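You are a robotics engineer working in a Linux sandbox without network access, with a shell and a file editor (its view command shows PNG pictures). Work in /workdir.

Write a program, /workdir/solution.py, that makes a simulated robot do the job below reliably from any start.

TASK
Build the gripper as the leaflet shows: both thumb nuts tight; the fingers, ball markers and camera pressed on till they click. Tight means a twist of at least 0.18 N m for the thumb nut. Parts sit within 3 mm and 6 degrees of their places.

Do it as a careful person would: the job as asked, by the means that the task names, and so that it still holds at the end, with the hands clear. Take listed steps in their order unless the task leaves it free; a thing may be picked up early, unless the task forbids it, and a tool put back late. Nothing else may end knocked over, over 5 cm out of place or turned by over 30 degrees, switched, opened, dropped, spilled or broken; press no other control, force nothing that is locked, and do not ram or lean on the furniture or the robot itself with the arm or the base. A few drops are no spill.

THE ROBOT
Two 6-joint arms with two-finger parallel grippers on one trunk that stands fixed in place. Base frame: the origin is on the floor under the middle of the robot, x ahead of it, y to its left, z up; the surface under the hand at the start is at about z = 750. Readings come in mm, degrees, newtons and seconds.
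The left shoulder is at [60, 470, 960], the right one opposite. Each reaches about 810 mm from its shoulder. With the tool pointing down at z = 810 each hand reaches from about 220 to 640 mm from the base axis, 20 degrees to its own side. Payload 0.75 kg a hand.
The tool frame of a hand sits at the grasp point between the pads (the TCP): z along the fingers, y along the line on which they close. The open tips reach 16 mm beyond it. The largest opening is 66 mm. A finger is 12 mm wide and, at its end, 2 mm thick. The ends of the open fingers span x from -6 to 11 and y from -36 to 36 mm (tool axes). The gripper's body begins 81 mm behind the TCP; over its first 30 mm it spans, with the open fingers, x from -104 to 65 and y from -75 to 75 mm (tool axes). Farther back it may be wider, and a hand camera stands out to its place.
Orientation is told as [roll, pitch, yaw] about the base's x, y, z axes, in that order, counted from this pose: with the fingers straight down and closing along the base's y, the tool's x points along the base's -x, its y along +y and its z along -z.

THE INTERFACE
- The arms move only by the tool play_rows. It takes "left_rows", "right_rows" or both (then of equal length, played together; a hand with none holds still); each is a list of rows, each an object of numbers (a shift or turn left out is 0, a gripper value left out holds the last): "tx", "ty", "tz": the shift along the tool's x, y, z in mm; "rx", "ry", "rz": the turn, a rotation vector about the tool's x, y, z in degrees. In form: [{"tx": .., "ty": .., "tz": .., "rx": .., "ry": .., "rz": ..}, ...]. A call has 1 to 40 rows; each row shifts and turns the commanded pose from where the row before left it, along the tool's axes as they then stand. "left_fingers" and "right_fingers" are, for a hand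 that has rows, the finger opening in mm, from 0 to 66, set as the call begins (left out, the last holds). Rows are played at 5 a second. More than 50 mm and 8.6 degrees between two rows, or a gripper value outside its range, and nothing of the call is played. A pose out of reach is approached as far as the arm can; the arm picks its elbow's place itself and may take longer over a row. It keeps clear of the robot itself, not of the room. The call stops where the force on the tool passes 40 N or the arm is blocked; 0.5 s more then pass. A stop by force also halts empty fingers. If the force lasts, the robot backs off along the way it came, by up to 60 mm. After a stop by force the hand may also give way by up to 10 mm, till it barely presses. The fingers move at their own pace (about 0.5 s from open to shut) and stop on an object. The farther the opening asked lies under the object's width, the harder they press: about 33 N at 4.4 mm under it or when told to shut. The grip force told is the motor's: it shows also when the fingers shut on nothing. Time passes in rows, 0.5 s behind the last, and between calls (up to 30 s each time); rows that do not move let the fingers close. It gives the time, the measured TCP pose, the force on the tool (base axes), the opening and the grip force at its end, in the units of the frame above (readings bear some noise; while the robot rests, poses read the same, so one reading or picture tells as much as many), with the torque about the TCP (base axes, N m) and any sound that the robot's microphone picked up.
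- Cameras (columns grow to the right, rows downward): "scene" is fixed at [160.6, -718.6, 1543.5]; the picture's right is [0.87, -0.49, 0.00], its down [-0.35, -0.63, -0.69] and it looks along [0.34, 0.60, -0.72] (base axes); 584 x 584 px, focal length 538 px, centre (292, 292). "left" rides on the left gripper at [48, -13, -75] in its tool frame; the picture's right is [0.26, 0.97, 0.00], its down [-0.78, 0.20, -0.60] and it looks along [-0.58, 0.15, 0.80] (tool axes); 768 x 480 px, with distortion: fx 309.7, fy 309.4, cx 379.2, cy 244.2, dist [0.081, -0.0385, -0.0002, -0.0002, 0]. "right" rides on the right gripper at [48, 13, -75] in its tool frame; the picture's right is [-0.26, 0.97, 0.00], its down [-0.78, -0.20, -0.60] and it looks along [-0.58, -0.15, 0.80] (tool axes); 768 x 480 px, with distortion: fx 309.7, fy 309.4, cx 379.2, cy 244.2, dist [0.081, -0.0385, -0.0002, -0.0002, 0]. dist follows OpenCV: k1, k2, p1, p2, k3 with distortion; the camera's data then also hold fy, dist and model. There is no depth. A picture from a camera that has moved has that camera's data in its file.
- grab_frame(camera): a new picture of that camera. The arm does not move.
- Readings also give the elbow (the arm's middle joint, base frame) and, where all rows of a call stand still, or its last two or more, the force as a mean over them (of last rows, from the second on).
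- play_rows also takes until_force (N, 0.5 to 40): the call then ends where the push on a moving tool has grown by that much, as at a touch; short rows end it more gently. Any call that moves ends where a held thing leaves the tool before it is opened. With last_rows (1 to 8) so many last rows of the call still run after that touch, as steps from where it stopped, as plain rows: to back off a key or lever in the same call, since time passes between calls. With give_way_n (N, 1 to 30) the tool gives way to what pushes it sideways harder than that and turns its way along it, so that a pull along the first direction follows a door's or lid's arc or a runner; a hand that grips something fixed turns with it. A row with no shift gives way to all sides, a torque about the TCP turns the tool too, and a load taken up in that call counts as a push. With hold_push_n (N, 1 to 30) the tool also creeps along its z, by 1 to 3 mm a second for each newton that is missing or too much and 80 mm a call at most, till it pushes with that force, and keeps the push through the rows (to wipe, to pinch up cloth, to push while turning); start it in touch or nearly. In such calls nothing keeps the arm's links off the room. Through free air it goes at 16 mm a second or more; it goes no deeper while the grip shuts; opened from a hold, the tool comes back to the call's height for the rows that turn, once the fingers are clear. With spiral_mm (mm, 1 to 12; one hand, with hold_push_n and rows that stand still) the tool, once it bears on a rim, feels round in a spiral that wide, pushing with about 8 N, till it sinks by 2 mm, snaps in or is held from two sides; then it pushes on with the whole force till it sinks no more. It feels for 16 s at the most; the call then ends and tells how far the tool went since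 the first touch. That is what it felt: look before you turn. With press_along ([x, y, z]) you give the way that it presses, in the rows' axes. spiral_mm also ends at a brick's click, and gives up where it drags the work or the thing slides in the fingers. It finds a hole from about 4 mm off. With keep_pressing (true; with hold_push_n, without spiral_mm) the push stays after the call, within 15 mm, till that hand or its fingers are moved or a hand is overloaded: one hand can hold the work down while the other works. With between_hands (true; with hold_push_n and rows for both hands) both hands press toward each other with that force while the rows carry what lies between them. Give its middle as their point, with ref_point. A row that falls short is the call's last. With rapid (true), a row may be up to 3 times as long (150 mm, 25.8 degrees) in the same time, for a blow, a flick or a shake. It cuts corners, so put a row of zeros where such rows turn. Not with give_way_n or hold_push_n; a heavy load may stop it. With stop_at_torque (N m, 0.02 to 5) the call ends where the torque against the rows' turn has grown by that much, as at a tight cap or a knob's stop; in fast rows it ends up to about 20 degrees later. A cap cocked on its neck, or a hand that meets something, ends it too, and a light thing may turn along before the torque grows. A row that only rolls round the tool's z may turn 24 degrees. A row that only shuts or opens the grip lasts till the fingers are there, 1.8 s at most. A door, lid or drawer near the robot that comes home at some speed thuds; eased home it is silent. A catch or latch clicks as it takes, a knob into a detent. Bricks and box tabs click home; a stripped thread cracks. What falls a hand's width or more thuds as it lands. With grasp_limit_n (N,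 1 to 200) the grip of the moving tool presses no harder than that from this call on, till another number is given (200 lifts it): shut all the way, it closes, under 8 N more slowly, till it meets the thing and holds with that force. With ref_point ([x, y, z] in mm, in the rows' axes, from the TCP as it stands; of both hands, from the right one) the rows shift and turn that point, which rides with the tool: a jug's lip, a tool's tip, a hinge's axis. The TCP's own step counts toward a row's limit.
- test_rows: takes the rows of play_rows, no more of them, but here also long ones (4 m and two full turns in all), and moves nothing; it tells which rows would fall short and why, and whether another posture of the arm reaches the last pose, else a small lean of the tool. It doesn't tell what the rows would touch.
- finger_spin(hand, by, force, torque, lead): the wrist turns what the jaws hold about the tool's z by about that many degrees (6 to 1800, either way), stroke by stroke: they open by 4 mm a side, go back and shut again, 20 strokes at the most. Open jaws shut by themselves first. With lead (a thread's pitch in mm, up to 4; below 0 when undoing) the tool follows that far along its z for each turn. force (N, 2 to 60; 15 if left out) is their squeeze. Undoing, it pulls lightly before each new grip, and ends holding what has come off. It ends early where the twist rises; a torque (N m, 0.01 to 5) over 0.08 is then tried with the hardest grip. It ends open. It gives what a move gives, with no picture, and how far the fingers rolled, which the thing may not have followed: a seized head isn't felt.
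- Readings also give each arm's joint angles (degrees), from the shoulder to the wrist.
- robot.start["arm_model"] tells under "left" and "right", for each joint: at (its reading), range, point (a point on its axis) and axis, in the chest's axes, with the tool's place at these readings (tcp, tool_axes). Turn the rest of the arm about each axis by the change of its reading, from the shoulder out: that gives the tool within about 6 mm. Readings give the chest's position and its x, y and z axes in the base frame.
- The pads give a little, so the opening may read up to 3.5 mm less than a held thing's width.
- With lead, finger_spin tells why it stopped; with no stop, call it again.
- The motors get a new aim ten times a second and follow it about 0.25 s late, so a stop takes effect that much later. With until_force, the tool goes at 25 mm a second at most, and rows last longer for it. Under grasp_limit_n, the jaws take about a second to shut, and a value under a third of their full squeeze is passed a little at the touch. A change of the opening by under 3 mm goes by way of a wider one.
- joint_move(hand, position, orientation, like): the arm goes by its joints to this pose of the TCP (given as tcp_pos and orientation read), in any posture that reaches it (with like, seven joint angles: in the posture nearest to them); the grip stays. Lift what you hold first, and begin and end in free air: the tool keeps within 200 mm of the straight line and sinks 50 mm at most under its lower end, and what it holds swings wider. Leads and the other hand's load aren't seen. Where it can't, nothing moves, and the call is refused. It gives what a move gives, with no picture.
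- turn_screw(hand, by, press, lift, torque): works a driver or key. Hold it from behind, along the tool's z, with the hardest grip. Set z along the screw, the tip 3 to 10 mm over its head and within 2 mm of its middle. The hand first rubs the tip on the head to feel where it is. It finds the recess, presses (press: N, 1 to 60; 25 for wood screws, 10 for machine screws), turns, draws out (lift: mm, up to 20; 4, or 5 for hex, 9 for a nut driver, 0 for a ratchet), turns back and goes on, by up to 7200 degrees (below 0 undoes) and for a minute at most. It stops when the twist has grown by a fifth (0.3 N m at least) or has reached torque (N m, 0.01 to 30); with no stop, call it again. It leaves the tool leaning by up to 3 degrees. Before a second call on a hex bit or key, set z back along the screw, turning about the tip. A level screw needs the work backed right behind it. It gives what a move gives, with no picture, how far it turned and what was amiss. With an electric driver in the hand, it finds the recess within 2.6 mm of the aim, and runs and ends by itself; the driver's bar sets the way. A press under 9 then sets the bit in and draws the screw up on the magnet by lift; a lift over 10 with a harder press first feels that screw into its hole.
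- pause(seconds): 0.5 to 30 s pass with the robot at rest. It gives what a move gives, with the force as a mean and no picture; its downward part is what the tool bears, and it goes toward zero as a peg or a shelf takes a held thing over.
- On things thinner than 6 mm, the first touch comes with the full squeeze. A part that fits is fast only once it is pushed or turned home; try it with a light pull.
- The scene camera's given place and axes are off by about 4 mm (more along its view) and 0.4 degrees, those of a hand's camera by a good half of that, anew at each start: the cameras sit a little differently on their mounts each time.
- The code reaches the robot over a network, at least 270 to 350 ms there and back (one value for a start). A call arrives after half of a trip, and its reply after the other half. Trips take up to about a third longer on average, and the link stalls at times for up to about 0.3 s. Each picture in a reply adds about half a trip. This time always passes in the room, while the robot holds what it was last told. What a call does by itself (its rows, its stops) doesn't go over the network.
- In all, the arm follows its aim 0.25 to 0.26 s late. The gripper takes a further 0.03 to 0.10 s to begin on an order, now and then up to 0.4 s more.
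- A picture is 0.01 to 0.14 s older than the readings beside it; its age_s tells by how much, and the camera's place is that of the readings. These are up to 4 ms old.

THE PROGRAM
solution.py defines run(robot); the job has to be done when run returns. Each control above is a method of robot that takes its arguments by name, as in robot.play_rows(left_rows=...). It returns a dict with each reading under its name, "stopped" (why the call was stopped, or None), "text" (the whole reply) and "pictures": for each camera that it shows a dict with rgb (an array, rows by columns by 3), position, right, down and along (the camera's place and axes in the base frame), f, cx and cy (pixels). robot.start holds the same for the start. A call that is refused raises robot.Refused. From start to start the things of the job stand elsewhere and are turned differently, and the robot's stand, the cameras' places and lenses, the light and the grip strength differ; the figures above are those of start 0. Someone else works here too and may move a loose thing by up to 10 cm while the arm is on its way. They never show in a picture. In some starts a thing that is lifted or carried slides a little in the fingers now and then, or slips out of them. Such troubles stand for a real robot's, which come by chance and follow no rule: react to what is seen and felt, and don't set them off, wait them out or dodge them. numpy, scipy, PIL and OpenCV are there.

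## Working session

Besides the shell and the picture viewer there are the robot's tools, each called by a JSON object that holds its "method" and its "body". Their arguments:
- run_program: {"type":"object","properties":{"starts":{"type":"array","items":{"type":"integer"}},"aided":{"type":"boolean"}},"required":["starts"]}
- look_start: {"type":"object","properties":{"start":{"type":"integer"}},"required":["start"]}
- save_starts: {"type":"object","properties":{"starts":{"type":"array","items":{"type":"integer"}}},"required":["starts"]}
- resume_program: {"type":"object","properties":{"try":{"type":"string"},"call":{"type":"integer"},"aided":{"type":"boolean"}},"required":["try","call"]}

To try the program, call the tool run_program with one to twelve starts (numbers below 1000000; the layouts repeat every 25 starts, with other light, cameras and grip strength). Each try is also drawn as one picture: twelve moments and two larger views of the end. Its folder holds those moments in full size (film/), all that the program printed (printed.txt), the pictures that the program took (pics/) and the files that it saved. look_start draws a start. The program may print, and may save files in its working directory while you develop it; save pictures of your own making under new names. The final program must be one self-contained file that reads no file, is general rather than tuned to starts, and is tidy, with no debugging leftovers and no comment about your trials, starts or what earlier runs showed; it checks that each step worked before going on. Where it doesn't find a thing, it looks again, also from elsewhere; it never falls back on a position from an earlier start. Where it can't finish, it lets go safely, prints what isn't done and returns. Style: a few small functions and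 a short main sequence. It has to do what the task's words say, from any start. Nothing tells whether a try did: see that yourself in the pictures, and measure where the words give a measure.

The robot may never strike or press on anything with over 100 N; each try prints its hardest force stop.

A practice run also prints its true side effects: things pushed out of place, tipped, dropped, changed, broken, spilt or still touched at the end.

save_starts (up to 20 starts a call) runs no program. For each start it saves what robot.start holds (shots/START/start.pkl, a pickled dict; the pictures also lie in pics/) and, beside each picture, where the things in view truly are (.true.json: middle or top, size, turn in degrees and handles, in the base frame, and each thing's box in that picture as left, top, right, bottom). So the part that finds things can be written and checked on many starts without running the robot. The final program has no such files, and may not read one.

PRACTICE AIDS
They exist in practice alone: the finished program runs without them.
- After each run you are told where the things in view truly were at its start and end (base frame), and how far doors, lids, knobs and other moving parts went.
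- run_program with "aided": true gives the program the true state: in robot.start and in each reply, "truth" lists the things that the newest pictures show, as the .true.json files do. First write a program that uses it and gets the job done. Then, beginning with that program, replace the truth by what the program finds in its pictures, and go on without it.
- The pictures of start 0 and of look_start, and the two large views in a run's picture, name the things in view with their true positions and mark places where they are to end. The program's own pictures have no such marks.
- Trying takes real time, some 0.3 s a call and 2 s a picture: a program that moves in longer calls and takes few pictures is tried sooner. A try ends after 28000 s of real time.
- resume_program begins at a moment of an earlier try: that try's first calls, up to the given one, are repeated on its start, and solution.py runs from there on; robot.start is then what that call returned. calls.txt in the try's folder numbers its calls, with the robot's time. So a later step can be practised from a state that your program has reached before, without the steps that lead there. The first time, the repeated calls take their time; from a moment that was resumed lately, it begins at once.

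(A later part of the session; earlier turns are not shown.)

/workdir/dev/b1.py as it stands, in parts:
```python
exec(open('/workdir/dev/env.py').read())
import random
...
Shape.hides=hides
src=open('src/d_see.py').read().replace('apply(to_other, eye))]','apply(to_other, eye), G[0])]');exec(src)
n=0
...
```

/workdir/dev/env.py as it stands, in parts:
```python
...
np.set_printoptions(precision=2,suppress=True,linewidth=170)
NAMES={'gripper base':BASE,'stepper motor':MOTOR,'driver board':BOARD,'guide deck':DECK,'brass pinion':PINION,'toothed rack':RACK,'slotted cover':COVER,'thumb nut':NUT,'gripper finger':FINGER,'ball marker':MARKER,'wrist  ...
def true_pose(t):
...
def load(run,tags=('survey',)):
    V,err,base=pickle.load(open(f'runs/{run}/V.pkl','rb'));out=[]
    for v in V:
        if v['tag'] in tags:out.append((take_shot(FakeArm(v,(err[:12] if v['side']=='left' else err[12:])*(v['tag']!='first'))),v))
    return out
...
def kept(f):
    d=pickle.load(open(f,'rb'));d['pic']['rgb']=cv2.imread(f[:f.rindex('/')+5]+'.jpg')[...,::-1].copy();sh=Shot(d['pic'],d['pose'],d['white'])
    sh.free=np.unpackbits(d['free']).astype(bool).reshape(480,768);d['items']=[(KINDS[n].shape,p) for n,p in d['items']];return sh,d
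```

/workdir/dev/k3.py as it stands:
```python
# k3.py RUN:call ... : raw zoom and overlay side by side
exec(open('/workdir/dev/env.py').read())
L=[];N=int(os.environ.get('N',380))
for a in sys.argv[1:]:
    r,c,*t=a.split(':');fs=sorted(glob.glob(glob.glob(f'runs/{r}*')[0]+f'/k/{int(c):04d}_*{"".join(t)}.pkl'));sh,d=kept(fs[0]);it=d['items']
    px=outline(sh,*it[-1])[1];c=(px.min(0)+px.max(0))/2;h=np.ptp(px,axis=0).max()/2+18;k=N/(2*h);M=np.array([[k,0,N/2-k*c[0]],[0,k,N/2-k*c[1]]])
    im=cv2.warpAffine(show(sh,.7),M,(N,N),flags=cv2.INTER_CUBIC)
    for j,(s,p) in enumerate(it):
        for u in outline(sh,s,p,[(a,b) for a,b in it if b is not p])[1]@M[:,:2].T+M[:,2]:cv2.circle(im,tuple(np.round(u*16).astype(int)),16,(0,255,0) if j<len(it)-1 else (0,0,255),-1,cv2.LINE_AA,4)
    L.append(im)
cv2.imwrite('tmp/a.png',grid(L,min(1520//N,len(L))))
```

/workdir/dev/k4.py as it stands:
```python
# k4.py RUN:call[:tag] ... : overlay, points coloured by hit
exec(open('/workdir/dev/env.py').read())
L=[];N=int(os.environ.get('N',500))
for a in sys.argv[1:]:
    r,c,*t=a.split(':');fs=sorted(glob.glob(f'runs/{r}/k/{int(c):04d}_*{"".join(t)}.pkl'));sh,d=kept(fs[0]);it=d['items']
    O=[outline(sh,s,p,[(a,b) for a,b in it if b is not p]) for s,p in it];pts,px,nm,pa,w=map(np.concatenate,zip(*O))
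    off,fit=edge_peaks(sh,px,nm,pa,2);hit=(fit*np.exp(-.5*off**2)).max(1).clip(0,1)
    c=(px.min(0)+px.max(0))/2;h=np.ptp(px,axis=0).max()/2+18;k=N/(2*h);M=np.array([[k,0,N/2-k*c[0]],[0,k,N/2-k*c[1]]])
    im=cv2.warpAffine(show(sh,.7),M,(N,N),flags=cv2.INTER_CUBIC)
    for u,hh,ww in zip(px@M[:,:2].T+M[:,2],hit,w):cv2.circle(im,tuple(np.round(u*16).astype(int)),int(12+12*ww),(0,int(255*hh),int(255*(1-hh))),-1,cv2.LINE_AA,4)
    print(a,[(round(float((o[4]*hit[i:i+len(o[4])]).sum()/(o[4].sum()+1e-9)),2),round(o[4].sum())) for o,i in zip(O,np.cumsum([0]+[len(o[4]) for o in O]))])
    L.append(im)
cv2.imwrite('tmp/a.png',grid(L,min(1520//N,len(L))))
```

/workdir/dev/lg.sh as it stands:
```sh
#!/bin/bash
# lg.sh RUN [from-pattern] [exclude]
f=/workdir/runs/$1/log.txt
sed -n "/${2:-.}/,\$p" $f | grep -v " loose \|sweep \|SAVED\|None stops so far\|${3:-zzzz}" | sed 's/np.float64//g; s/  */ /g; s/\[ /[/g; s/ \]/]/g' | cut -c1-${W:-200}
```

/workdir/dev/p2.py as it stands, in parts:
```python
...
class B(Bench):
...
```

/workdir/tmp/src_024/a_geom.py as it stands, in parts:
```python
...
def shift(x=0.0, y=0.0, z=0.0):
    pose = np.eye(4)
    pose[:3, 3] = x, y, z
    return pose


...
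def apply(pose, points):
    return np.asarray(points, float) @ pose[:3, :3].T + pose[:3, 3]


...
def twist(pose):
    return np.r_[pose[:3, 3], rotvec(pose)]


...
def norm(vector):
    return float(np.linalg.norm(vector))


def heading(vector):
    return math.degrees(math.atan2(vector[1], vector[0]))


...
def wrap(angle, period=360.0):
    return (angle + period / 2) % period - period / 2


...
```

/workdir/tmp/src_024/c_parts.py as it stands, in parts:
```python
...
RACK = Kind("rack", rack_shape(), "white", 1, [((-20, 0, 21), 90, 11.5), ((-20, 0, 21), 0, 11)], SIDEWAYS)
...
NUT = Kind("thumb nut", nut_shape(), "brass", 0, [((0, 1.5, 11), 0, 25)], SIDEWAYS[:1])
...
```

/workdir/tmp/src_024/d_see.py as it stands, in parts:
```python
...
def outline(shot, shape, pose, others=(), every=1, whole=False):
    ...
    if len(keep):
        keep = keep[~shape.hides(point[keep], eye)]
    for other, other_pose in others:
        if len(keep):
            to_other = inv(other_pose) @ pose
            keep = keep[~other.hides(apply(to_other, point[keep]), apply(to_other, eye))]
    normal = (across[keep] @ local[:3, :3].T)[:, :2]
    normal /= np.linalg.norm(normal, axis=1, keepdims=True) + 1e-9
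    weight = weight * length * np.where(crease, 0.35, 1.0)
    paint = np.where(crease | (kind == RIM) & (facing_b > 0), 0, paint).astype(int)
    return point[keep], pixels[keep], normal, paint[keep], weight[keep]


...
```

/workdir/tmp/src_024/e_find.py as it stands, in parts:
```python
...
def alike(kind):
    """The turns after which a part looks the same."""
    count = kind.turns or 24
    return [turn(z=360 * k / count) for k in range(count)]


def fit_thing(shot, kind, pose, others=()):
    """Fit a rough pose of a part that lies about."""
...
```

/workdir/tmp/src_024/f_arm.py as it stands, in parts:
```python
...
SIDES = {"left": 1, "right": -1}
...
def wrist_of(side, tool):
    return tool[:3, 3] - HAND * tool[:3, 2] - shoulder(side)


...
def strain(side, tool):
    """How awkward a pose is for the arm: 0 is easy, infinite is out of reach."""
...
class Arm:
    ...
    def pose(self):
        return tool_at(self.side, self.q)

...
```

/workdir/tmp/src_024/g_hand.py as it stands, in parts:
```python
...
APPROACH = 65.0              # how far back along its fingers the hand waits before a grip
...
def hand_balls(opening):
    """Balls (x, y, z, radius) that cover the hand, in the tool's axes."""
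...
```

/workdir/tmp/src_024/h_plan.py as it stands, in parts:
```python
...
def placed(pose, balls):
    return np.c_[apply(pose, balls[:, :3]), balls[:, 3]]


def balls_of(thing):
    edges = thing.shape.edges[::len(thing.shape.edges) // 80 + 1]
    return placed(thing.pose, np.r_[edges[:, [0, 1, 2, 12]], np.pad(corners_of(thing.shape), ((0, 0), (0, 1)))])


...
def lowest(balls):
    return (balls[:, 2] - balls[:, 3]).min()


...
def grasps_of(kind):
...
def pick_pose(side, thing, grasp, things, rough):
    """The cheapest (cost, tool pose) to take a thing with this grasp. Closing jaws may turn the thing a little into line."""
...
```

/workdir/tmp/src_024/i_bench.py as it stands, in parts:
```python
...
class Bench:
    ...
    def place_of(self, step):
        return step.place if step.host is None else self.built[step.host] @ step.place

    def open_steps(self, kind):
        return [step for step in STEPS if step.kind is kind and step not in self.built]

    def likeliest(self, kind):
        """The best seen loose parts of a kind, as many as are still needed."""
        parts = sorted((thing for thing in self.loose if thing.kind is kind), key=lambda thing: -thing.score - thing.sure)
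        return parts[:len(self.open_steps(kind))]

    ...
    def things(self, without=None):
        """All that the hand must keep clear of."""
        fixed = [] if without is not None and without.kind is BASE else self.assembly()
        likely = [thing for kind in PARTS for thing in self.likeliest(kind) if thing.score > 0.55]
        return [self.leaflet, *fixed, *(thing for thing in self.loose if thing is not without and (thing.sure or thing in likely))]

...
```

```bash
cd /workdir; grep "plans" runs/024_start4/log.txt | sed 's/np.float64//g' | sed -n '9,20p' | cut -c1-220; cat > tmp/q.py <<'EOF'
exec(open('/workdir/dev/p2.py').read().split('for r in sys.argv')[0])
b=B('runs/024_start4/state_after7.pkl');print(twist(b.gauge.base))
kind=NUT;steps=b.open_steps(kind);seats=[(0,b.gauge.base@b.place_of(step)@same) for step in steps for same in alike(kind)]
g=[g for g in grasps_of(NUT) if g.pitch==0]
for side in SIDES:print(side,seats[0][1][:3,3],norm(wrist_of(side,seats[0][1]@g[0].tool)),min(strain(side,s@g[0].tool) for _,s in seats),min(strain(side,s@g[0].tool@shift(z=-APPROACH)) for _,s in seats))
b=B('runs/024_start16/state_after7.pkl');t=b.likeliest(NUT)[0];print(t.middle,lowest(balls_of(t)))
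print(sorted({(g.pitch) for g in grasps_of(NUT)}))
for g in grasps_of(NUT):
    if g.opening==45 and g.pitch>=0:
        tools=[t.pose@s@g.tool for s in alike(NUT)];tool=min(tools,key=lambda T:norm(wrist_of('right',T)))
        print(g.pitch,round(g.cost,1),round(norm(wrist_of('right',tool))),round(min(strain('right',T) for T in tools),1),round(lowest(placed(tool,hand_balls(45))),1),pick_pose('right',t,g,b.things(t),True)[0],end=' | ')
EOF
python tmp/q.py
```

```text
339|886 plans [((7.9), None, 'right', 10, 25, 45, [448.0, -25.0, 759.0], np.True_), ((1.9), 8, 'right', 0, 25, 45, [552.0, -405.0, 758.0], np.True_)]
411|1071 plans [((7.8), None, 'right', 10, 25, 45, [448.0, -25.0, 759.0], np.True_), ((2.1), 8, 'right', 0, 25, 45, [283.0, -87.0, 827.0], np.True_)]
439|1143 plans [((7.8), None, 'right', 10, 25, 45, [448.0, -25.0, 759.0], np.True_), ((2.0), 8, 'right', 0, 25, 45, [270.0, -76.0, 827.0], np.True_)]
457|1182 plans [((7.8), None, 'right', 10, 25, 45, [448.0, -25.0, 759.0], np.True_)]
476|1230 plans [((11.0), None, 'right', 0, 25, 45, [320.0, -210.0, 757.0], np.True_)]
491|1262 plans [((15.0), None, 'right', 0, 25, 45, [319.0, -211.0, 757.0], np.True_)]
507|1300 plans [((19.0), None, 'right', 0, 25, 45, [320.0, -210.0, 757.0], np.True_)]
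524|1342 plans [((23.0), None, 'right', 0, 25, 45, [320.0, -209.0, 757.0], np.True_)]
540|1380 plans [((27.0), None, 'right', 0, 25, 45, [320.0, -210.0, 757.0], np.True_)]
556|1418 plans [((31.0), None, 'right', 0, 25, 45, [320.0, -210.0, 757.0], np.True_)]
573|1461 plans [((0.1), 9, 'right', 0, 16, 36, [431.0, -317.0, 785.0], np.True_), ((0.1), 9, 'right', 0, 16, 36, [387.0, -87.0, 780.0], np.True_)]
600|1521 plans [((0.1), 10, 'right', 0, 16, 36, [431.0, -317.0, 785.0], np.True_)]
[279.46  -4.7  749.92   0.11  -0.01  83.19]
left [288.42  69.67 818.02] 467.63335471625913 1.929308361861204e-08 1.6338899310197493e-08
right [288.42  69.67 818.02] 590.8334796614996 1.5211264594933223 inf
[ 758.79 -310.35  753.1 ] 738.5964832061296
[-150, -140, -130, -120, -110, -100, -90, -80, -70, -60, -50, -40, -30, -20, -10, 0, 10, 20, 30, 40, 50, 60, 70, 80, 90, 100, 110, 120, 130, 140, 150]
0 0.0 718 inf 748.9 inf | 0 1.0 718 inf 751.4 inf | 0 2.0 718 inf 753.9 inf | 0 2.8 718 inf 755.9 inf | 10 0.0 682 inf 748.1 inf | 10 1.0 682 inf 750.6 inf | 10 2.0 681 inf 753.0 inf | 10 2.8 681 inf 755.0 inf | 20 0.0 647 inf 747.3 inf | 20 1.0 646 inf 749.7 inf | 20 2.0 646 inf 752.1 inf | 20 2.8 645 inf 753.9 inf | 30 0.0 615 inf 746.9 inf | 30 1.0 614 inf 749.1 inf | 30 2.0 612 inf 751.2 inf | 30 2.8 611 inf 753.0 inf | 40 0.0 586 inf 746.8 inf | 40 1.0 585 inf 748.7 inf | 40 2.0 583 inf 750.6 inf | 40 2.8 582 inf 752.1 inf | 50 1.0 561 0.7 748.5 inf | 50 2.0 559 0.7 750.2 inf | 50 2.8 558 0.6 751.5 inf | 60 1.0 545 1.6 728.2 inf | 60 2.0 543 1.6 729.4 inf | 60 2.8 541 1.7 730.4 inf | 70 1.0 537 inf 701.3 inf | 70 2.0 535 inf 702.2 inf | 70 2.8 533 inf 702.9 inf | 80 1.0 538 inf 675.5 inf | 80 2.0 535 inf 675.9 inf | 80 2.8 533 inf 676.3 inf | 90 1.0 547 inf 651.4 inf | 90 2.0 545 inf 651.5 inf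 | 90 2.8 543 inf 651.5 inf | 100 1.0 565 inf 629.6 inf | 100 2.0 563 inf 629.1 inf | 100 2.8 561 inf 628.8 inf | 110 1.0 589 inf 607.8 inf | 110 2.0 587 inf 606.9 inf | 110 2.8 586 inf 606.3 inf | 120 1.0 619 inf 589.8 inf | 120 2.0 617 inf 588.6 inf | 120 2.8 616 inf 587.6 inf | 130 1.0 652 inf 576.3 inf | 130 2.0 651 inf 574.7 inf | 130 2.8 651 inf 573.5 inf | 140 2.0 687 inf 548.0 inf | 140 2.8 687 inf 546.5 inf | 150 2.0 724 inf 526.3 inf | 150 2.8 724 inf 524.5 inf | 
```

```bash
cd /workdir; grep -h "refit rack" runs/024_start{8,13,3,5}/log.txt | sed 's/np.float64//g; s/  */ /g' | awk '{print $1,$4,$5,$(NF-2),$NF}' | tr '\n' ';' | cut -c1-2500; N=370 python dev/k4.py $(for s in 8 13 3 5; do grep "refit rack" runs/024_start$s/log.txt | awk -v s=$s '$NF<12{split($1,a,"|");print "024_start" s ":" a[1] ":refit"}' | sed -n '2p;4p'; done) | sed 's/np.float64//g'
```

```text
271|712 [(0.49), (0.54)] True 5;273|721 [(0.57), (0.49)] True 6;277|729 [(0.46), (0.42)] True 6;299|773 [(0.48), (0.4)] True 7;303|781 [(0.41), (0.34)] True 7;307|791 [(0.63), (0.59)] True 6;309|798 [(0.44), (0.37)] True 7;323|829 [(0.52), (0.52)] True 6;325|833 [(0.47), (0.53)] True 154;341|869 [(0.57), (0.55)] True 7;343|877 [(0.46), (0.4)] True 7;347|884 [(0.39), (0.31)] True 7;351|895 [(0.62), (0.59)] True 6;353|902 [(0.47), (0.45)] True 7;357|910 [(0.36), (0.31)] True 7;361|920 [(0.59), (0.57)] True 6;363|927 [(0.5), (0.45)] True 7;366|933 [(0.39), (0.37)] True 7;370|943 [(0.59), (0.57)] True 6;372|950 [(0.45), (0.36)] True 7;382|975 [(0.61), (0.58)] True 6;384|982 [(0.45), (0.44)] True 7;387|987 [(0.36), (0.29)] True 7;235|635 [(0.6), (0.59)] True 5;237|644 [(0.46), (0.47)] True 4;241|652 [(0.44), (0.4)] True 4;245|661 [(0.59), (0.59)] True 5;247|669 [(0.49), (0.49)] True 4;251|677 [(0.4), (0.35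)] True 4;255|687 [(0.59), (0.58)] True 5;257|695 [(0.49), (0.38)] True 4;261|703 [(0.42), (0.27)] True 4;265|712 [(0.59), (0.59)] True 5;267|720 [(0.52), (0.48)] True 4;271|728 [(0.45), (0.34)] True 4;275|738 [(0.63), (0.62)] True 5;277|746 [(0.54), (0.51)] True 4;280|752 [(0.45), (0.3)] True 4;284|762 [(0.57), (0.56)] True 5;286|770 [(0.6), (0.46)] True 4;289|775 [(0.43), (0.32)] True 4;293|785 [(0.59), (0.59)] True 5;295|793 [(0.51), (0.51)] True 4;298|798 [(0.42), (0.31)] True 4;302|807 [(0.6), (0.59)] True 4;304|816 [(0.55), (0.5)] True 4;308|823 [(0.42), (0.33)] True 6;312|833 [(0.59), (0.58)] True 5;314|841 [(0.54), (0.5)] True 4;319|851 [(0.4), (0.32)] True 5;323|861 [(0.6), (0.59)] True 5;325|869 [(0.5), (0.49)] True 4;328|874 [(0.46), (0.39)] True 4;293|715 [(0.46), (0.45)] True 2;295|720 [(0.61), (0.65)] True 7;298|733 [(0.39), (0.56)] False 512;300|742 [(0.54), (0.5)] False 511;302|750 [(0.21), (0.45)] False 498;304|755 [(0.2), (0.37)] False 610;324|835 [(0.39), (0.54)] False 511;326|842 [(0.4), (0.42)] False 515;331|861 [(0.47), (0.47)] True 3;358|950 [(0.34), (0.52)] False 684;360|954 [(0.01), (0.35)] False 693;390|1050 [(0.32), (0.52)] False 637;392|1054 [(0.34), (0.45)] False 430;394|1058 [(0.37), (0.62)] False 510;396|1062 [(0.31), (0.49)] False 519;399|1075 [(0.22), (0.25)] True 192;402|1086 [(0.31), (0.33)] True 888;404|1095 [(0.13), (0.47)] False 509;418|1163 [(0.44), (0.34)] False 360;420|1166 [(0.16), (0.39)] False 373;422|1170 [(0.24), (0.53)] False 363;425|1184 [(0.27), (0.43)] True 321;451|1268 [(0.58), (0.54)] True 5;453|1273 [(0.71)]
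024_start8:273:refit [(0.79, 112)]
024_start8:299:refit [(0.64, 138)]
024_start13:237:refit [(0.66, 136)]
024_start13:245:refit [(0.6, 112)]
024_start3:295:refit [(0.62, 114)]
024_start3:451:refit [(0.59, 116)]
024_start5:241:refit [(0.69, 98)]
024_start5:270:refit [(0.54, 136)]
```

View /workdir/tmp/a.png

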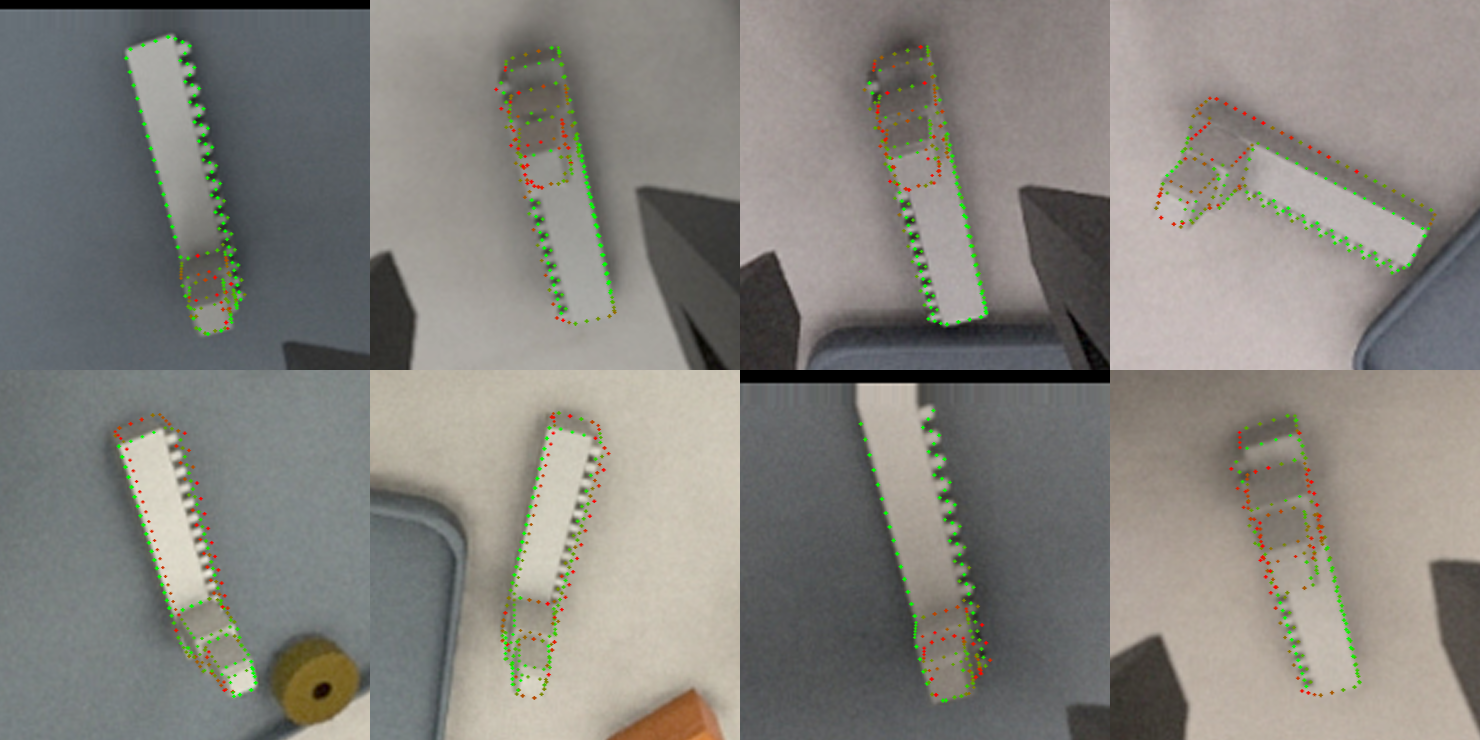

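```bash
cd /workdir; cat > dev/r2.py <<'EOF'
exec(open('/workdir/dev/env.py').read())
D=[]
for f in sorted(glob.glob('runs/024_*/k/*_refit.pkl')):
    d=pickle.load(open(f,'rb'))
    if d['items'][0][0]!='rack':continue
    P=d['items'][0][1];T=[t for t in d['truth'] or [] if t['name']=='toothed rack'];t=min(T,key=lambda t:norm(np.array(t['centre'])-apply(P,RACK.shape.middle)),default=None)
    off=999 if t is None else norm(np.array(t['centre'])-apply(P,RACK.shape.middle))
    if 13<off<60:continue
    sh,d=kept(f);sh.rgb=None;D.append((f[9:-15],sh,P,off<13 and P[2,2]>.9 and abs(wrap(heading(P[:3,0])-t['yaw']-180))<10,off))
    if len(D)>150:break
print(len(D),sum(x[3] for x in D))
def test(tag):
    S=np.array([fit_thing(sh,RACK,P).score for _,sh,P,ok,off in D]);ok=np.array([x[3] for x in D]);off=np.array([x[4] for x in D])
    for x in D:x[1].cues={}
    print(tag,np.percentile(S[ok],[0,5,10,25,50,75]),'false',np.percentile(S[off>60],[50,75,90,100]))
    return S
test('now')
sp=RACK.shape.spots.copy();ed=RACK.shape.edges.copy()
RACK.shape.spots[np.abs(sp[:,5])<.5,6]=0;test('side metal')
e=RACK.shape.edges;foot=(e[:,2]<.6)
e[foot,14]*=.4;test('foot')
src=open('src/d_see.py').read()
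for c in(.6,1):
    exec(src.replace('np.where(crease, 0.35, 1.0)',f'np.where(crease, {c}, 1.0)'));test(f'crease {c}')
e[e[:,2]>10.6,14]*=.5;test('peg .5')
exec(src);test('peg .5, crease .35')
EOF
time python dev/r2.py
```

```text
bash:  8391 Killed                     python dev/r2.py

real	0m33.656s
user	0m16.901s
sys	0m9.764s
```

```bash
cd /workdir; python - <<'EOF'
s=open('dev/r2.py').read()
s=s.replace("S=np.array([fit_thing(sh,RACK,P).score for _,sh,P,ok,off in D])","S=np.array([one(sh,P) for _,sh,P,ok,off in D])").replace("def test(tag):","def one(sh,P):\n    s=fit_thing(sh,RACK,P).score;sh.cues={};return s\ndef test(tag):")
open('dev/r2.py','w').write(s)
EOF
time python dev/r2.py
```

```text
150 118
now [0.36 0.41 0.43 0.48 0.6  0.66] false [0.43 0.51 0.59 0.64]
side metal [0.5  0.54 0.58 0.6  0.64 0.68] false [0.43 0.51 0.59 0.64]
foot [0.5  0.55 0.59 0.61 0.64 0.68] false [0.44 0.5  0.53 0.61]
crease 0.6 [0.51 0.56 0.59 0.61 0.64 0.67] false [0.42 0.47 0.55 0.62]
crease 1 [0.52 0.57 0.58 0.61 0.65 0.67] false [0.41 0.47 0.55 0.61]
peg .5 [0.55 0.6  0.61 0.65 0.68 0.71] false [0.45 0.49 0.61 0.65]
peg .5, crease .35 [0.51 0.56 0.61 0.64 0.67 0.71] false [0.45 0.53 0.6  0.66]
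real	4m4.126s
user	3m52.869s
sys	0m12.875s
```

```bash
cd /workdir; grep -n "load thumb" runs/024_start10/log.txt | sed -n '1,6p' | sed 's/np.float64//g; s/  */ /g'; grep -n "load thumb" runs/024_start6/log.txt | sed -n '1,6p' | sed 's/np.float64//g; s/  */ /g';  N=300 python dev/k3.py 024_start10:433:load 024_start10:435:load 024_start6:443:load 024_start14:175:load 024_start21:154:load 024_start14:374:load 024_start14:377:load 024_start3:493:load 024_start14:324:load 024_start3:285:load
```

```text
340:334|814 load thumb nut [0.07, 0.74] [-7.91 0.19 0.37 0.07 -0.71 -0.01] gap 22.0
341:336|820 load thumb nut [0.72] [-0.1 -0.03 0.02 0.09 0.12 0.01] gap 22.0
345:338|823 load thumb nut [0.64] [-0.05 0.09 0.07 -0.03 0.02 -0.03] gap 22.0
348:340|826 load thumb nut [0.63] [-0.17 -0.12 0.02 -0.03 0.13 0.04] gap 22.0
378:424|1032 load thumb nut [0.75] [ 0.57 0.19 0.15 0.09 0.04 -0.03] gap 23.8
379:426|1040 load thumb nut [0.49, 0.5] [ 0.02 -0.02 -0.1 0.03 -0.13 0. ] gap 23.8
379:383|952 load thumb nut [0.82] [-0.35 -0.1 -0.24 -0.01 0.5 0. ] gap 24.5
393:407|997 load thumb nut [0.66] [ 0.84 -0.09 0.13 -0.09 0.11 0.01] gap 24.5
394:409|1005 load thumb nut [0.72] [ 0.05 0.01 -0.2 0.03 -0.22 -0. ] gap 24.5
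399:412|1011 load thumb nut [0.67] [-0.02 -0.05 0.08 0. 0.05 0. ] gap 24.5
403:414|1014 load thumb nut [0.67] [ 0.02 -0.01 0.07 0. 0.03 0. ] gap 24.5
406:416|1016 load thumb nut [0.69] [ 0.07 0.07 -0.03 -0.04 0.09 -0. ] gap 24.5Traceback (most recent call last):
  File "/workdir/dev/k3.py", line 5, in <module>
    r,c,*t=a.split(':');fs=sorted(glob.glob(glob.glob(f'runs/{r}*')[0]+f'/k/{int(c):04d}_*{"".join(t)}.pkl'));sh,d=kept(fs[0]);it=d['items']
                                                                                                                        ~~^^^
IndexError: list index out of range
```

View /workdir/tmp/a.png

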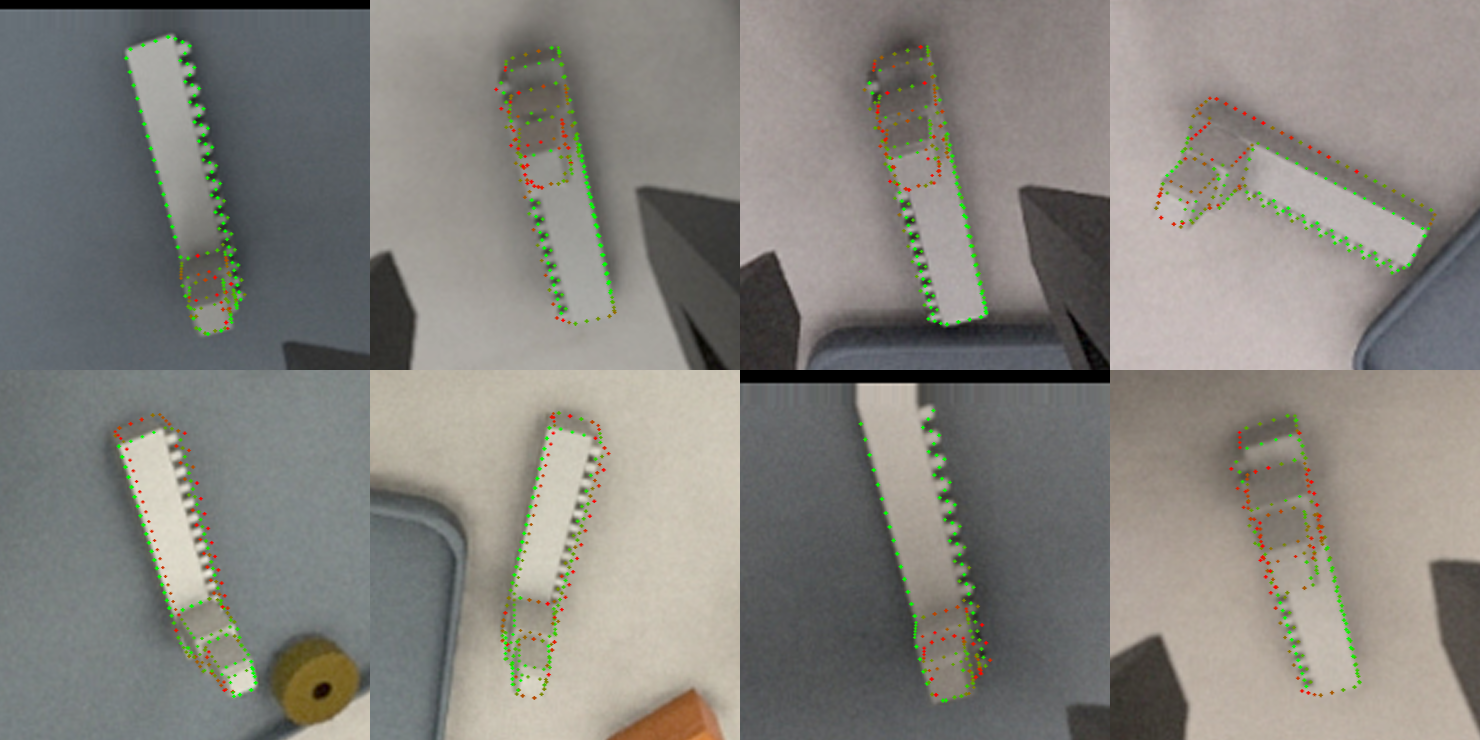

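```bash
cd /workdir; N=300 python dev/k3.py 024_start10:334:load 024_start10:435:load 024_start6:443:load 024_start14:175:load 024_start21:154:load 024_start14:374:load 024_start14:377:load 024_start3:493:load 024_start14:324:load 024_start3:285:load && echo ok;  W=170 dev/lg.sh 024_start10 "===== 7" | head -32
```

```text
ok
324|790 ===== 7 thumb nut wall 962
324|790 plans [((1.9), 7, 'right', 0, 25, 45, [495.0, -253.0, 757.0], np.True_), ((1.9), 7, 'right', 0, 25, 45, [441.0, -385.0, 761.0], np.True_)]
327|802 refit thumb nut [(0.77)] [0.99 1.16 2.34 -0.01 -0.13 0.26] True off 6
329|807 creep 1.23 [0.36 1.19 -0.24 0.2 0.11 0.27]
330|807 refit thumb nut [(0.7), (0.69)] [-0.23 -0.77 0.19 -0.01 -0.05 0.77] True off 6
332|811 at grasp [-1.13 2.25 0.73 -0.03 -0.17 -0.42] gap 22.0 25
334|814 load thumb nut [0.07, 0.74] [-7.91 0.19 0.37 0.07 -0.71 -0.01] gap 22.0
336|820 load thumb nut [0.72] [-0.1 -0.03 0.02 0.09 0.12 0.01] gap 22.0
336|820 base right 0.58 [-3.7 -0.72 1.45 -0.31 0.75 -0.13] 14.6
336|820 line 2.81 [1.74 1.59 -11.33 -0.62 0.98 -0.76]
337|823 creep 0.51 [-0.39 0.27 1.29 0.05 -0.15 -0.05]
338|823 load thumb nut [0.64] [-0.05 0.09 0.07 -0.03 0.02 -0.03] gap 22.0
338|823 base right 0.58 [-0.08 -0.44 -0.14 -0. 0.39 -0.17] 3.2
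338|823 line 0.3 [0.37 -0.23 0.77 -0.08 -0.33 -0.25]
340|826 load thumb nut [0.63] [-0.17 -0.12 0.02 -0.03 0.13 0.04] gap 22.0
340|826 base right 0.58 [0.34 0.06 -0.13 -0.17 0.31 0.07] 2.6
340|826 at [0.22 0.22 7.5 0.48 -0.16 0.11]
341|830 stroke True 237 [-4.37 -4.27 27.58] 21.8 [-0.13, 0.49, 0.09]
345|842 stroke True 521 [0.19 -4.23 26.86] 23.8 [-0.16, -0.08, 0.21]
349|854 stroke True 804 [0.34 -4.38 26.89] 23.8 [-0.08, 0.11, 0.13]
353|866 stroke True 1088 [1.05 -4.26 26.11] 24.4 [-0.06, 0.21, 0.12]
357|877 stroke True 1372 [1.67 -3.98 25.64] 23.8 [0.06, -0.03, 0.18]
361|889 stroke True 1656 [1.44 -4.17 24.84] 24.4 [-0.13, 0.26, 0.11]
366|904 stroke True 1940 [0.62 -4.75 23.83] 23.8 [-0.06, 0.25, 0.09]
370|921 > play_rows stopped in row 32 (right hand): the torque grew by the amount asked; the commanded pose is now the measured one stopped in row 32 (right hand): the to
370|921 stroke False 2165 [1.24 -3.58 23.36] 24.4 [0.09, -0.09, -0.12]
378|931 tighten [0. 0.01 -0.04 -0.01 -0.03 0. -0.01 0.02 -0.02] 0.09
382|943 > play_rows stopped in row 11 (right hand): the torque grew by the amount asked; the commanded pose is now the measured one stopped in row 11 (right hand): the to
382|943 stroke False 2234 [2.43 -1.12 25.71] 23.8 [-0.11, -0.05, -0.24]
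390|953 tighten [0. 0.13 0.12 0.13 0.13 0.16 0.19 0.16 0.2] 0.09
394|960 > play_rows stopped in row 4 (right hand): the held thing left the tool; the commanded pose is now the measured one stopped in row 4 (right hand): the held thing 
394|960 stroke False 2250 [-4.1 6.21 27.6] 0.0 [0.1, -0.06, -0.11]
```

View /workdir/tmp/a.png

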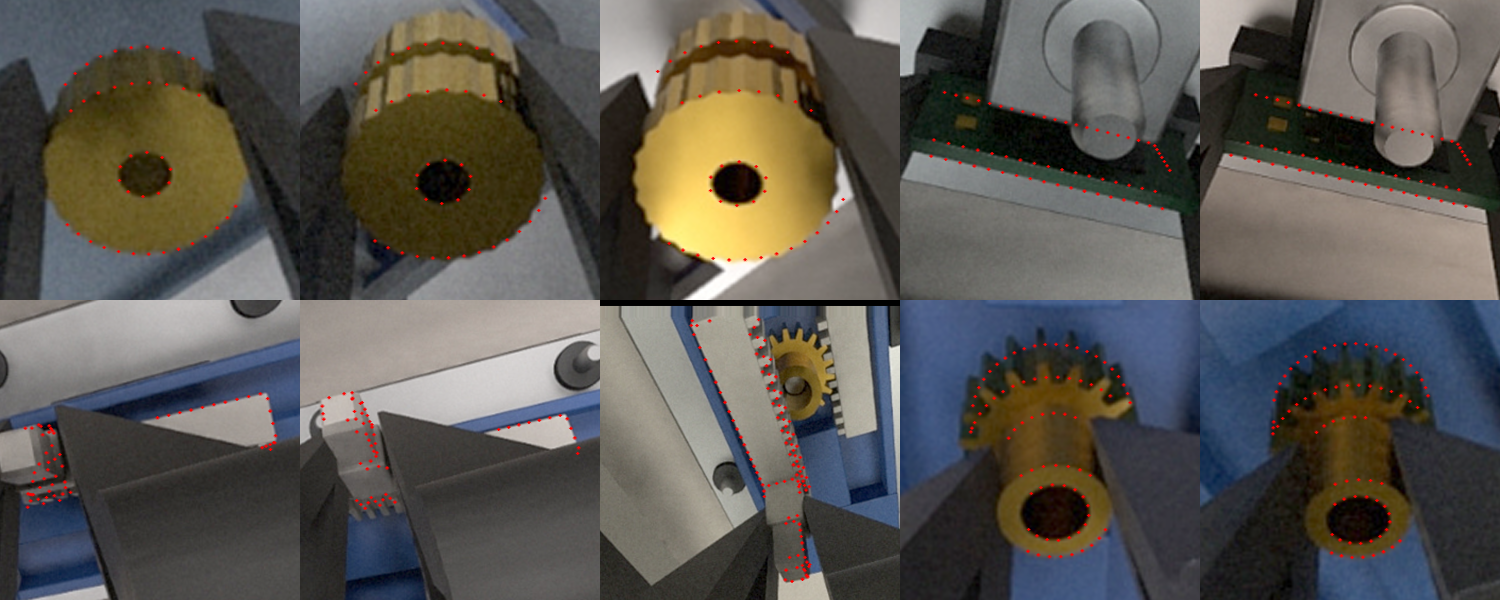

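```bash
cd /workdir; W=150 dev/lg.sh 024_start14 "===== 2" "creep\| load \|line " | sed '/===== 3/q' | awk '/ base /{if(n++%4)next} 1' | cut -d'|' -f2- | head -60
```

```text
495 ===== 2 deck wall 650
495 plans [((0.3), 2, 'left', 0, 56, 66, [430.0, 407.0, 773.0], np.True_)]
501 base left 0.65 [0.23 -0.11 -0.16 0.28 -0.06 -0.22] 1.7
506 refit deck [(0.74)] [1.15 0.08 0.1 0.34 0. 0.02] True off 4
514 refit deck [(0.68), (0.68)] [0.03 -0.23 -0.63 -0.44 0.17 -0.01] True off 4
519 at grasp [-1.34 1.38 -0.92 0.13 -0.01 0.11] gap 55.9 56
543 peck [0.55 0.41 29.3 0.61 -0.19 -0.06] [-1.2, 2.0, 4.3] False
546 peck [0.35 -1.2 25.32 0.01 0.04 -0.26] [-1.5, 3.8, 2.3] False
546 base left 0.76 [0.01 -0.11 -0.01 -0. -0. 0.01] 0.0
546 at [0.45 -1.26 25.46 -0.05 0.03 -0.25]
550 lowered [1.22 -0.43 18.87 0.22 -0.58 -0.34] [-0.4, -0.1, 21.5] False
550 height 19.4
553 bear 4 0 [-1.53 -0.51 13.7 -0.25 0.34 -0.02] [2.1, -3.4, 4.5] False
553 height 14.7
559 bear 4 2.5 [-2.8 -2.01 5.24 -0.75 1.55 -0.09] [6.4, -11.9, -1.9] False
559 height 7.0
564 base left 0.76 [0.24 0.27 -0.05 0. -0.04 -0.] 0.2
576 peck [0.88 -1.2 30.48 -0.07 -0.2 -0.14] [4.4, -11.2, 9.0] False
579 peck [0. 0.53 30.26 0.33 -0.01 -0.24] [3.5, -10.1, 9.7] False
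582 peck [-0.45 -0.57 24.1 0.03 -0.23 0.5] [0.8, -5.4, 1.2] False
582 at [-0.11 -0.22 24.25 -0.03 -0.58 0.49]
586 lowered [0.33 -0.28 19.57 0.16 -0.69 0.35] [-8.8, 18.2, 21.6] False
586 base left 0.81 [-0.02 0.45 -0.34 -0.02 -0.04 -0.01] 0.6
586 height 20.1
588 bear 4 0 [-0.03 0.32 20.01 0.06 0.11 -0.04] [-3.0, 5.3, 8.3] False
588 height 20.2
594 bear 4 2.5 [-2.22 -1.01 13.44 -0.1 0.29 0.06] [5.4, -11.7, -1.2] False
594 height 16.0
605 base left 0.76 [0. -0.1 -0.01 -0. -0.01 0.02] 0.0
608 peck [0.22 0.05 29.17 0.16 -0.31 0.09] [1.0, -0.8, 1.9] False
611 peck [0.75 0.48 30.08 0.17 -0.11 0.02] [5.5, -9.7, 11.0] False
614 peck [-1.68 -1.91 22.15 -0.23 0.3 -0.1] [2.8, -6.1, -0.1] False
614 at [-1.1 -0.7 22.58 -0.18 0.25 -0.04]
618 lowered [-0.26 -0.12 19.89 0.1 -0.16 -0.1] [-0.6, 3.1, 19.1] False
618 height 20.6
620 bear 4 0 [-0.65 -0.07 20.57 0.03 0.07 -0.11] [-6.2, 13.9, 5.4] False
620 height 20.9
627 bear 4 2.5 [-2.57 -0.65 13.2 -0.21 0.26 -0.03] [8.4, -17.2, -1.2] False
627 base left 0.68 [1.12 0.04 0.32 0.12 -0. -0.02] 2.0
627 height 13.2
630 TROUBLE deck it does not go in
649 put [-0.18 -0.93 0.45 -0.05 -0.03 -0.13]
653 plans [((0.2), 2, 'left', 0, 56, 66, [431.0, 408.0, 772.0], np.True_)]
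666 refit deck [(0.76)] [0.52 -0.8 1.55 -0.28 -0.04 -0.22] True off 4
674 refit deck [(0.7), (0.7)] [-0.23 0.16 -1.04 0.26 -0.05 -0.08] True off 4
680 at grasp [0.5 -0.21 -0.59 0.07 -0.13 -0.2] gap 55.7 56
700 base left 0.76 [-0.31 -0.53 0.04 -0. 0.03 0.01] 0.5
703 peck [0.5 -0.58 30.47 0.02 -0.1 -0.23] [3.6, -5.5, 10.4] False
706 peck [0.16 -0.85 25.55 -0.07 -0.04 0.44] [0.5, -0.7, 3.0] False
706 at [0.22 -0.49 25.55 -0.05 -0.18 0.44]
709 lowered [0.44 -0.2 20.06 0.04 -0.28 0.29] [-1.1, 3.7, 23.7] False
709 height 20.7
712 bear 4 0 [-0.48 0.41 20.6 -0.03 0.15 -0.04] [-5.2, 12.7, 9.6] False
712 height 20.5
718 bear 4 2.5 [-2.65 -1.48 12.45 -0.24 0.88 -0.14] [-2.5, 4.2, -1.9] False
718 base left 0.68 [1.12 0.46 0.29 -0.03 -0.02 0.21] 2.7
718 height 12.7
738 peck [1.35 -0.65 31.17 0.12 -0.08 -0.17] [-0.2, 0.8, 7.8] False
740 peck [-1.13 -1.64 22.77 -0.58 0.24 -0.09] [-0.6, 0.0, 1.5] False
740 base left 0.75 [-0.73 0.47 -0.59 -0.03 0.02 -0.02] 1.5
```

```bash
cd /workdir; W=150 dev/lg.sh 024_start16 "===== 4" "creep\| load \|line \| base " | sed '/===== 7/q' | cut -d'|' -f2- | head -120
```

```text
585 ===== 4 rack wall 757
585 plans [((2.6), 5, 'right', 0, 11.5, 31.5, [581.0, -206.0, 772.0], np.True_), ((2.3), 5, 'right', 0, 11.5, 31.5, [539.0, -268.0, 771.0], np.Tru
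591 refit rack [(0.67), (0.29)] [0.72 -0.74 -3.68 0.37 -0.02 -0.14] True off 7
598 refit rack [(0.66), (0.17)] [0.11 0.52 -1. 0.07 -0.2 -0.47] True off 7
604 at grasp [3.66 -2.38 3.5 0.35 0.92 0.2] gap 9.9 11.5
625 peck [-1.63 1.49 10.41 0.53 0.19 0.18] [2.4, 3.9, 10.5] False
628 peck [-0.56 -0.74 6.61 0.13 0.39 -0.2] [3.4, 6.6, 7.2] False
628 at [0.43 -0.15 8.57 -0.42 -2.73 0.05]
634 bear 2.5 2.5 [-0.43 -0.54 8.42 -0.05 -0.12 -0.13] [-5.4, -10.3, 2.8] False
634 at [-0.17 -0.52 9.05 -0.04 -1.21 0.18]
640 bear 2.5 4 [0.56 -0.7 8.9 -0.05 -0.31 -0.01] [-6.5, -10.9, 6.0] False
640 at [0.67 -0.7 9.01 -0.09 -0.8 -0.02]
660 peck [-1.74 0.7 8.43 0.17 0.24 0.11] [1.1, 0.4, 8.1] False
663 peck [-0.55 -0.56 7.23 0.07 0.54 0.03] [3.5, 6.3, 7.8] False
663 at [-0.14 -0.27 7.83 0.15 -0.38 0.23]
669 bear 2.5 2.5 [-0.05 -0.71 7.87 -0.15 0.03 0.07] [-5.4, -8.2, 1.3] False
669 at [-0.49 -0.56 7.29 -0.22 -0.54 0.24]
671 lowered [-3.34 1.22 3.72 0.18 0.56 0.11] [1.1, 3.4, 9.2] False
671 height 6.2
674 bear 4 0 [2.16 0.53 3.13 0.18 -0.37 -0.09] [2.2, 3.7, -1.2] False
674 height 3.5
680 bear 4 2.5 [1.25 0.78 3.12 -0.18 -0.25 0.24] [-5.1, -7.6, 3.8] False
680 height 3.2
690 peck [0.44 0.36 5.9 0.15 -0.2 0.13] [0.9, -0.3, 2.6] False
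690 at [0.17 0.26 5.53 0.22 -0.09 -0.13]
692 lowered [-0.94 0.74 2.94 0.32 0.11 -0.14] [0.0, -0.1, 8.2] False
692 height 3.3
694 bear 4 0 [-0.68 0.15 3.26 0.03 0.12 0.31] [-2.8, -4.1, 10.6] False
694 height 3.4
700 bear 4 2.5 [1.09 0.14 3.45 0.01 -0.4 0.32] [-6.1, -9.2, 4.6] False
700 height 3.9
718 peck [-0.79 0.06 6.77 0.11 0.06 -0.02] [1.6, 1.4, 3.1] False
718 at [-0.6 0.23 6.64 0.31 0.24 0.01]
720 lowered [-1.26 0.53 3.42 0.21 0.55 0.04] [1.2, 2.7, 9.2] False
720 height 3.7
723 bear 4 0 [-1.32 0.35 3.8 -0. -0.05 0.32] [-3.8, -6.2, 9.5] False
723 height 3.9
729 bear 4 2.5 [0.4 -0.05 3.99 0.19 -0.13 0.08] [-6.2, -8.6, 5.1] False
729 height 3.9
739 peck [0.49 -0.82 4.67 0.01 -0.01 0.45] [-1.0, -2.1, 2.5] False
739 at [0.35 -0.51 4.92 0.12 -0.01 0.35]
741 lowered [-1.84 0.22 3.53 0.25 0.49 -0.05] [-1.6, -1.9, 9.2] False
741 height 3.8
744 bear 4 0 [-1.46 0.29 3.56 0.01 0.17 -0.02] [1.7, 4.2, 10.5] False
744 height 3.8
750 bear 4 2.5 [0.43 -0.37 3.99 0.02 0.17 -0.05] [-4.2, -5.9, 5.0] False
750 height 3.9
752 TROUBLE rack it does not go in
767 put [-0.88 -1.23 4.62 0.2 0.15 0.12]
771 plans [((2.7), 5, 'right', 0, 11.5, 31.5, [539.0, -266.0, 766.0], np.True_), ((2.6), 5, 'right', 0, 11.5, 31.5, [581.0, -206.0, 772.0], np.Tru
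777 refit rack [(0.65), (0.64)] [1.05 0.48 -4.12 0.53 -0.12 0.16] True off 7
787 refit rack [(0.66), (0.38)] [-0.3 0.63 -1.38 0.07 -0.14 -0.32] True off 8
792 at grasp [0.78 -0.44 -0.07 0.21 -0.03 0.12] gap 9.9 11.5
820 peck [0.21 -0.6 5.72 -0.1 -0.08 0.16] [2.8, 2.1, 3.8] False
820 at [0.17 -0.62 5.75 -0.04 0.3 0.1]
822 lowered [1.42 -0.32 -0.07 -0.04 -0.09 0.11] [-5.7, -8.7, 4.1] False
822 height -0.1
828 seat rack 0.81 [1.02 0.11 -0.23 0.28 -0.67 0.38] TRUE [1.4 -0.4 -0.1] yaw 0 tilt 0
828 ===== 5 rack wall 1086
828 plans [((2.8), 4, 'right', 0, 11, 31, [539.0, -266.0, 766.0], np.True_)]
838 refit rack [(0.69), (0.66)] [4.08 -0.43 0.57 -0.16 0.01 -1.72] True off 9
845 refit rack [(0.65), (0.2)] [-0.31 0.14 -0.07 0.05 0.01 0.06] True off 8
850 at grasp [-0.2 0.45 0.32 0.05 -0.19 0.33] gap 9.9 11
904 put [1.96 -0.16 0.32 0.22 -0.16 0.13]
921 base? 0.15 [291.1 -62.97 750.27 0.33 -0.22 88.94]
921 base? 0.05 [161.86 -48.88 751.16 -0.12 -0.01 11.34]
934 base? 0.38 [289.39 -46.08 750.11 0.33 -0.28 89.03]
939 settle right 0.71 [1.16 -0.08 -0.4 -0.15 -0.06 -0.04]
939 plans [((2.8), 4, 'right', 0, 11, 31, [533.0, -266.0, 767.0], np.True_)]
949 refit rack [(0.66), (0.63)] [0.93 -0.53 -0.05 -0.14 -0.11 0.95] True off 8
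959 refit rack [(0.62), (0.27)] [0.04 -0.09 -0.12 -0.1 0.13 -0.11] True off 8
964 at grasp [-2.35 1.04 -0.97 -0.43 -0.28 0.37] gap 9.9 11
1001 peck [1.67 2.11 5.03 0.18 -0.2 0.43] [-0.7, -3.2, 2.0] False
1001 at [1.36 1.94 5.18 0.69 -0.27 0.83]
1003 lowered [0.7 -0.09 0.9 -0.04 -0.16 0.04] [0.4, 0.7, 2.6] False
1003 height 1.0
1009 seat rack 0.81 [-0.08 -0.57 -0.49 1.44 0.14 0.04] TRUE [-0.6 -0.4 -0.1] yaw 0 tilt 0
1009 ===== 6 cover wall 1301
1009 plans [((2.1), 6, 'left', 0, 56, 66, [495.0, 335.0, 769.0], np.True_)]
1033 refit cover [(0.89)] [-2.01 -2.13 -0.87 -0.59 -0.55 0.16] True off 8
1041 refit cover [(0.87)] [-0.42 0.71 -0.32 0.05 0.19 -0.03] True off 9
1044 at grasp [1.08 2.38 2.37 -0.66 0.02 0.54] gap 55.7 56
1071 peck [-0.14 0.06 11.46 0.28 -0.15 0.25] [-0.6, 0.9, 1.4] False
1074 peck [1.72 -0.58 14.32 0.05 -0.42 -0.43] [3.2, -6.1, 7.5] False
1076 peck [-1.42 -0.41 7.81 -0.05 -0.07 0.19] [1.5, -5.4, 0.5] False
1076 at [-2.08 0. 7.99 -0.2 -0.44 -1.31]
1079 lowered [-0.92 -0.23 3.8 0.04 -0.18 -0.7] [-7.3, 17.0, 2.9] False
1079 height 6.3
1082 bear 4 0 [-0.62 -0.46 4.41 0.07 0.47 -0.32] [-7.1, 14.3, 2.6] False
1082 height 5.3
1088 bear 4 2.5 [-1.98 -0.53 2.87 -0.05 -0.26 -0.07] [2.4, -6.4, 1.5] False
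1088 height 3.0
1103 peck [0.23 1.27 14.59 0.47 -0.26 -0.25] [4.8, -6.9, 12.5] False
1105 peck [-0.08 -0.51 14.06 0.1 -0.03 0.27] [4.3, -5.9, 13.9] False
1108 peck [-0.81 -0.32 5.76 0.01 0.02 -0.54] [2.2, -3.8, 1.0] False
1108 at [-0.62 -0.04 6.27 0.1 -0.58 -0.78]
1110 lowered [-0.73 -0.44 2.48 -0.11 0.08 -0.41] [-8.3, 18.4, 3.4] False
1110 height 2.6
1113 bear 4 0 [-0.51 -0.39 2.31 -0.09 0.38 -0.37] [-3.5, 8.7, 11.1] False
1113 height 2.6
1120 bear 4 2.5 [-0.91 -0.35 2.52 -0.06 0.09 -0.52] [5.7, -13.1, 6.3] False
1120 height 2.8
1135 peck [2.34 -0.56 15.03 -0.08 -0.38 -0.06] [3.7, -8.5, 8.6] False
1138 peck [-0.77 -0.71 7.32 -0.13 -0.09 -0.08] [2.2, -3.4, 1.7] False
1138 at [-2.47 -0.44 7.74 -0.25 1.4 -0.3]
1140 lowered [-0.65 -0.25 4.39 -0.3 0.48 -0.15] [5.4, -9.3, 6.7] False
1140 height 5.4
1142 bear 4 0 [-0.74 -0.62 4.74 -0.49 0.43 -0.13] [-8.2, 17.4, 5.2] False
1142 height 5.6
1148 bear 4 2.5 [-1.04 -0.52 2.63 -0.72 -0.28 -0.41] [-2.6, 7.4, 0.5] False
1148 height 3.2
1152 TROUBLE cover it does not go in
1170 put [-0.72 0.15 0.56 0.01 0.06 -0.26]
1174 plans [((2.2), 6, 'left', 0, 56, 66, [495.0, 331.0, 767.0], np.True_)]
1188 refit cover [(0.97)] [1.38 -0.38 0.74 -0.3 0.73 -0.41] True off 8
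1192 refit cover [(0.95)] [0.16 0.14 -0.24 0.22 -0.16 0.1] True off 8
1196 at grasp [-0.86 0.82 -0.02 -0.21 -0.15 0.01] gap 55.2 56
1219 peck [-1.61 -0.41 6.04 0.23 0.26 0.11] [1.9, -3.3, 0.5] False
1219 at [-1.03 -0.31 6.49 0.38 0.23 -0.37]
1221 lowered [-0.41 -0. 4.16 0.1 -0.01 -0.02] [-7.5, 17.7, 4.8] False
```

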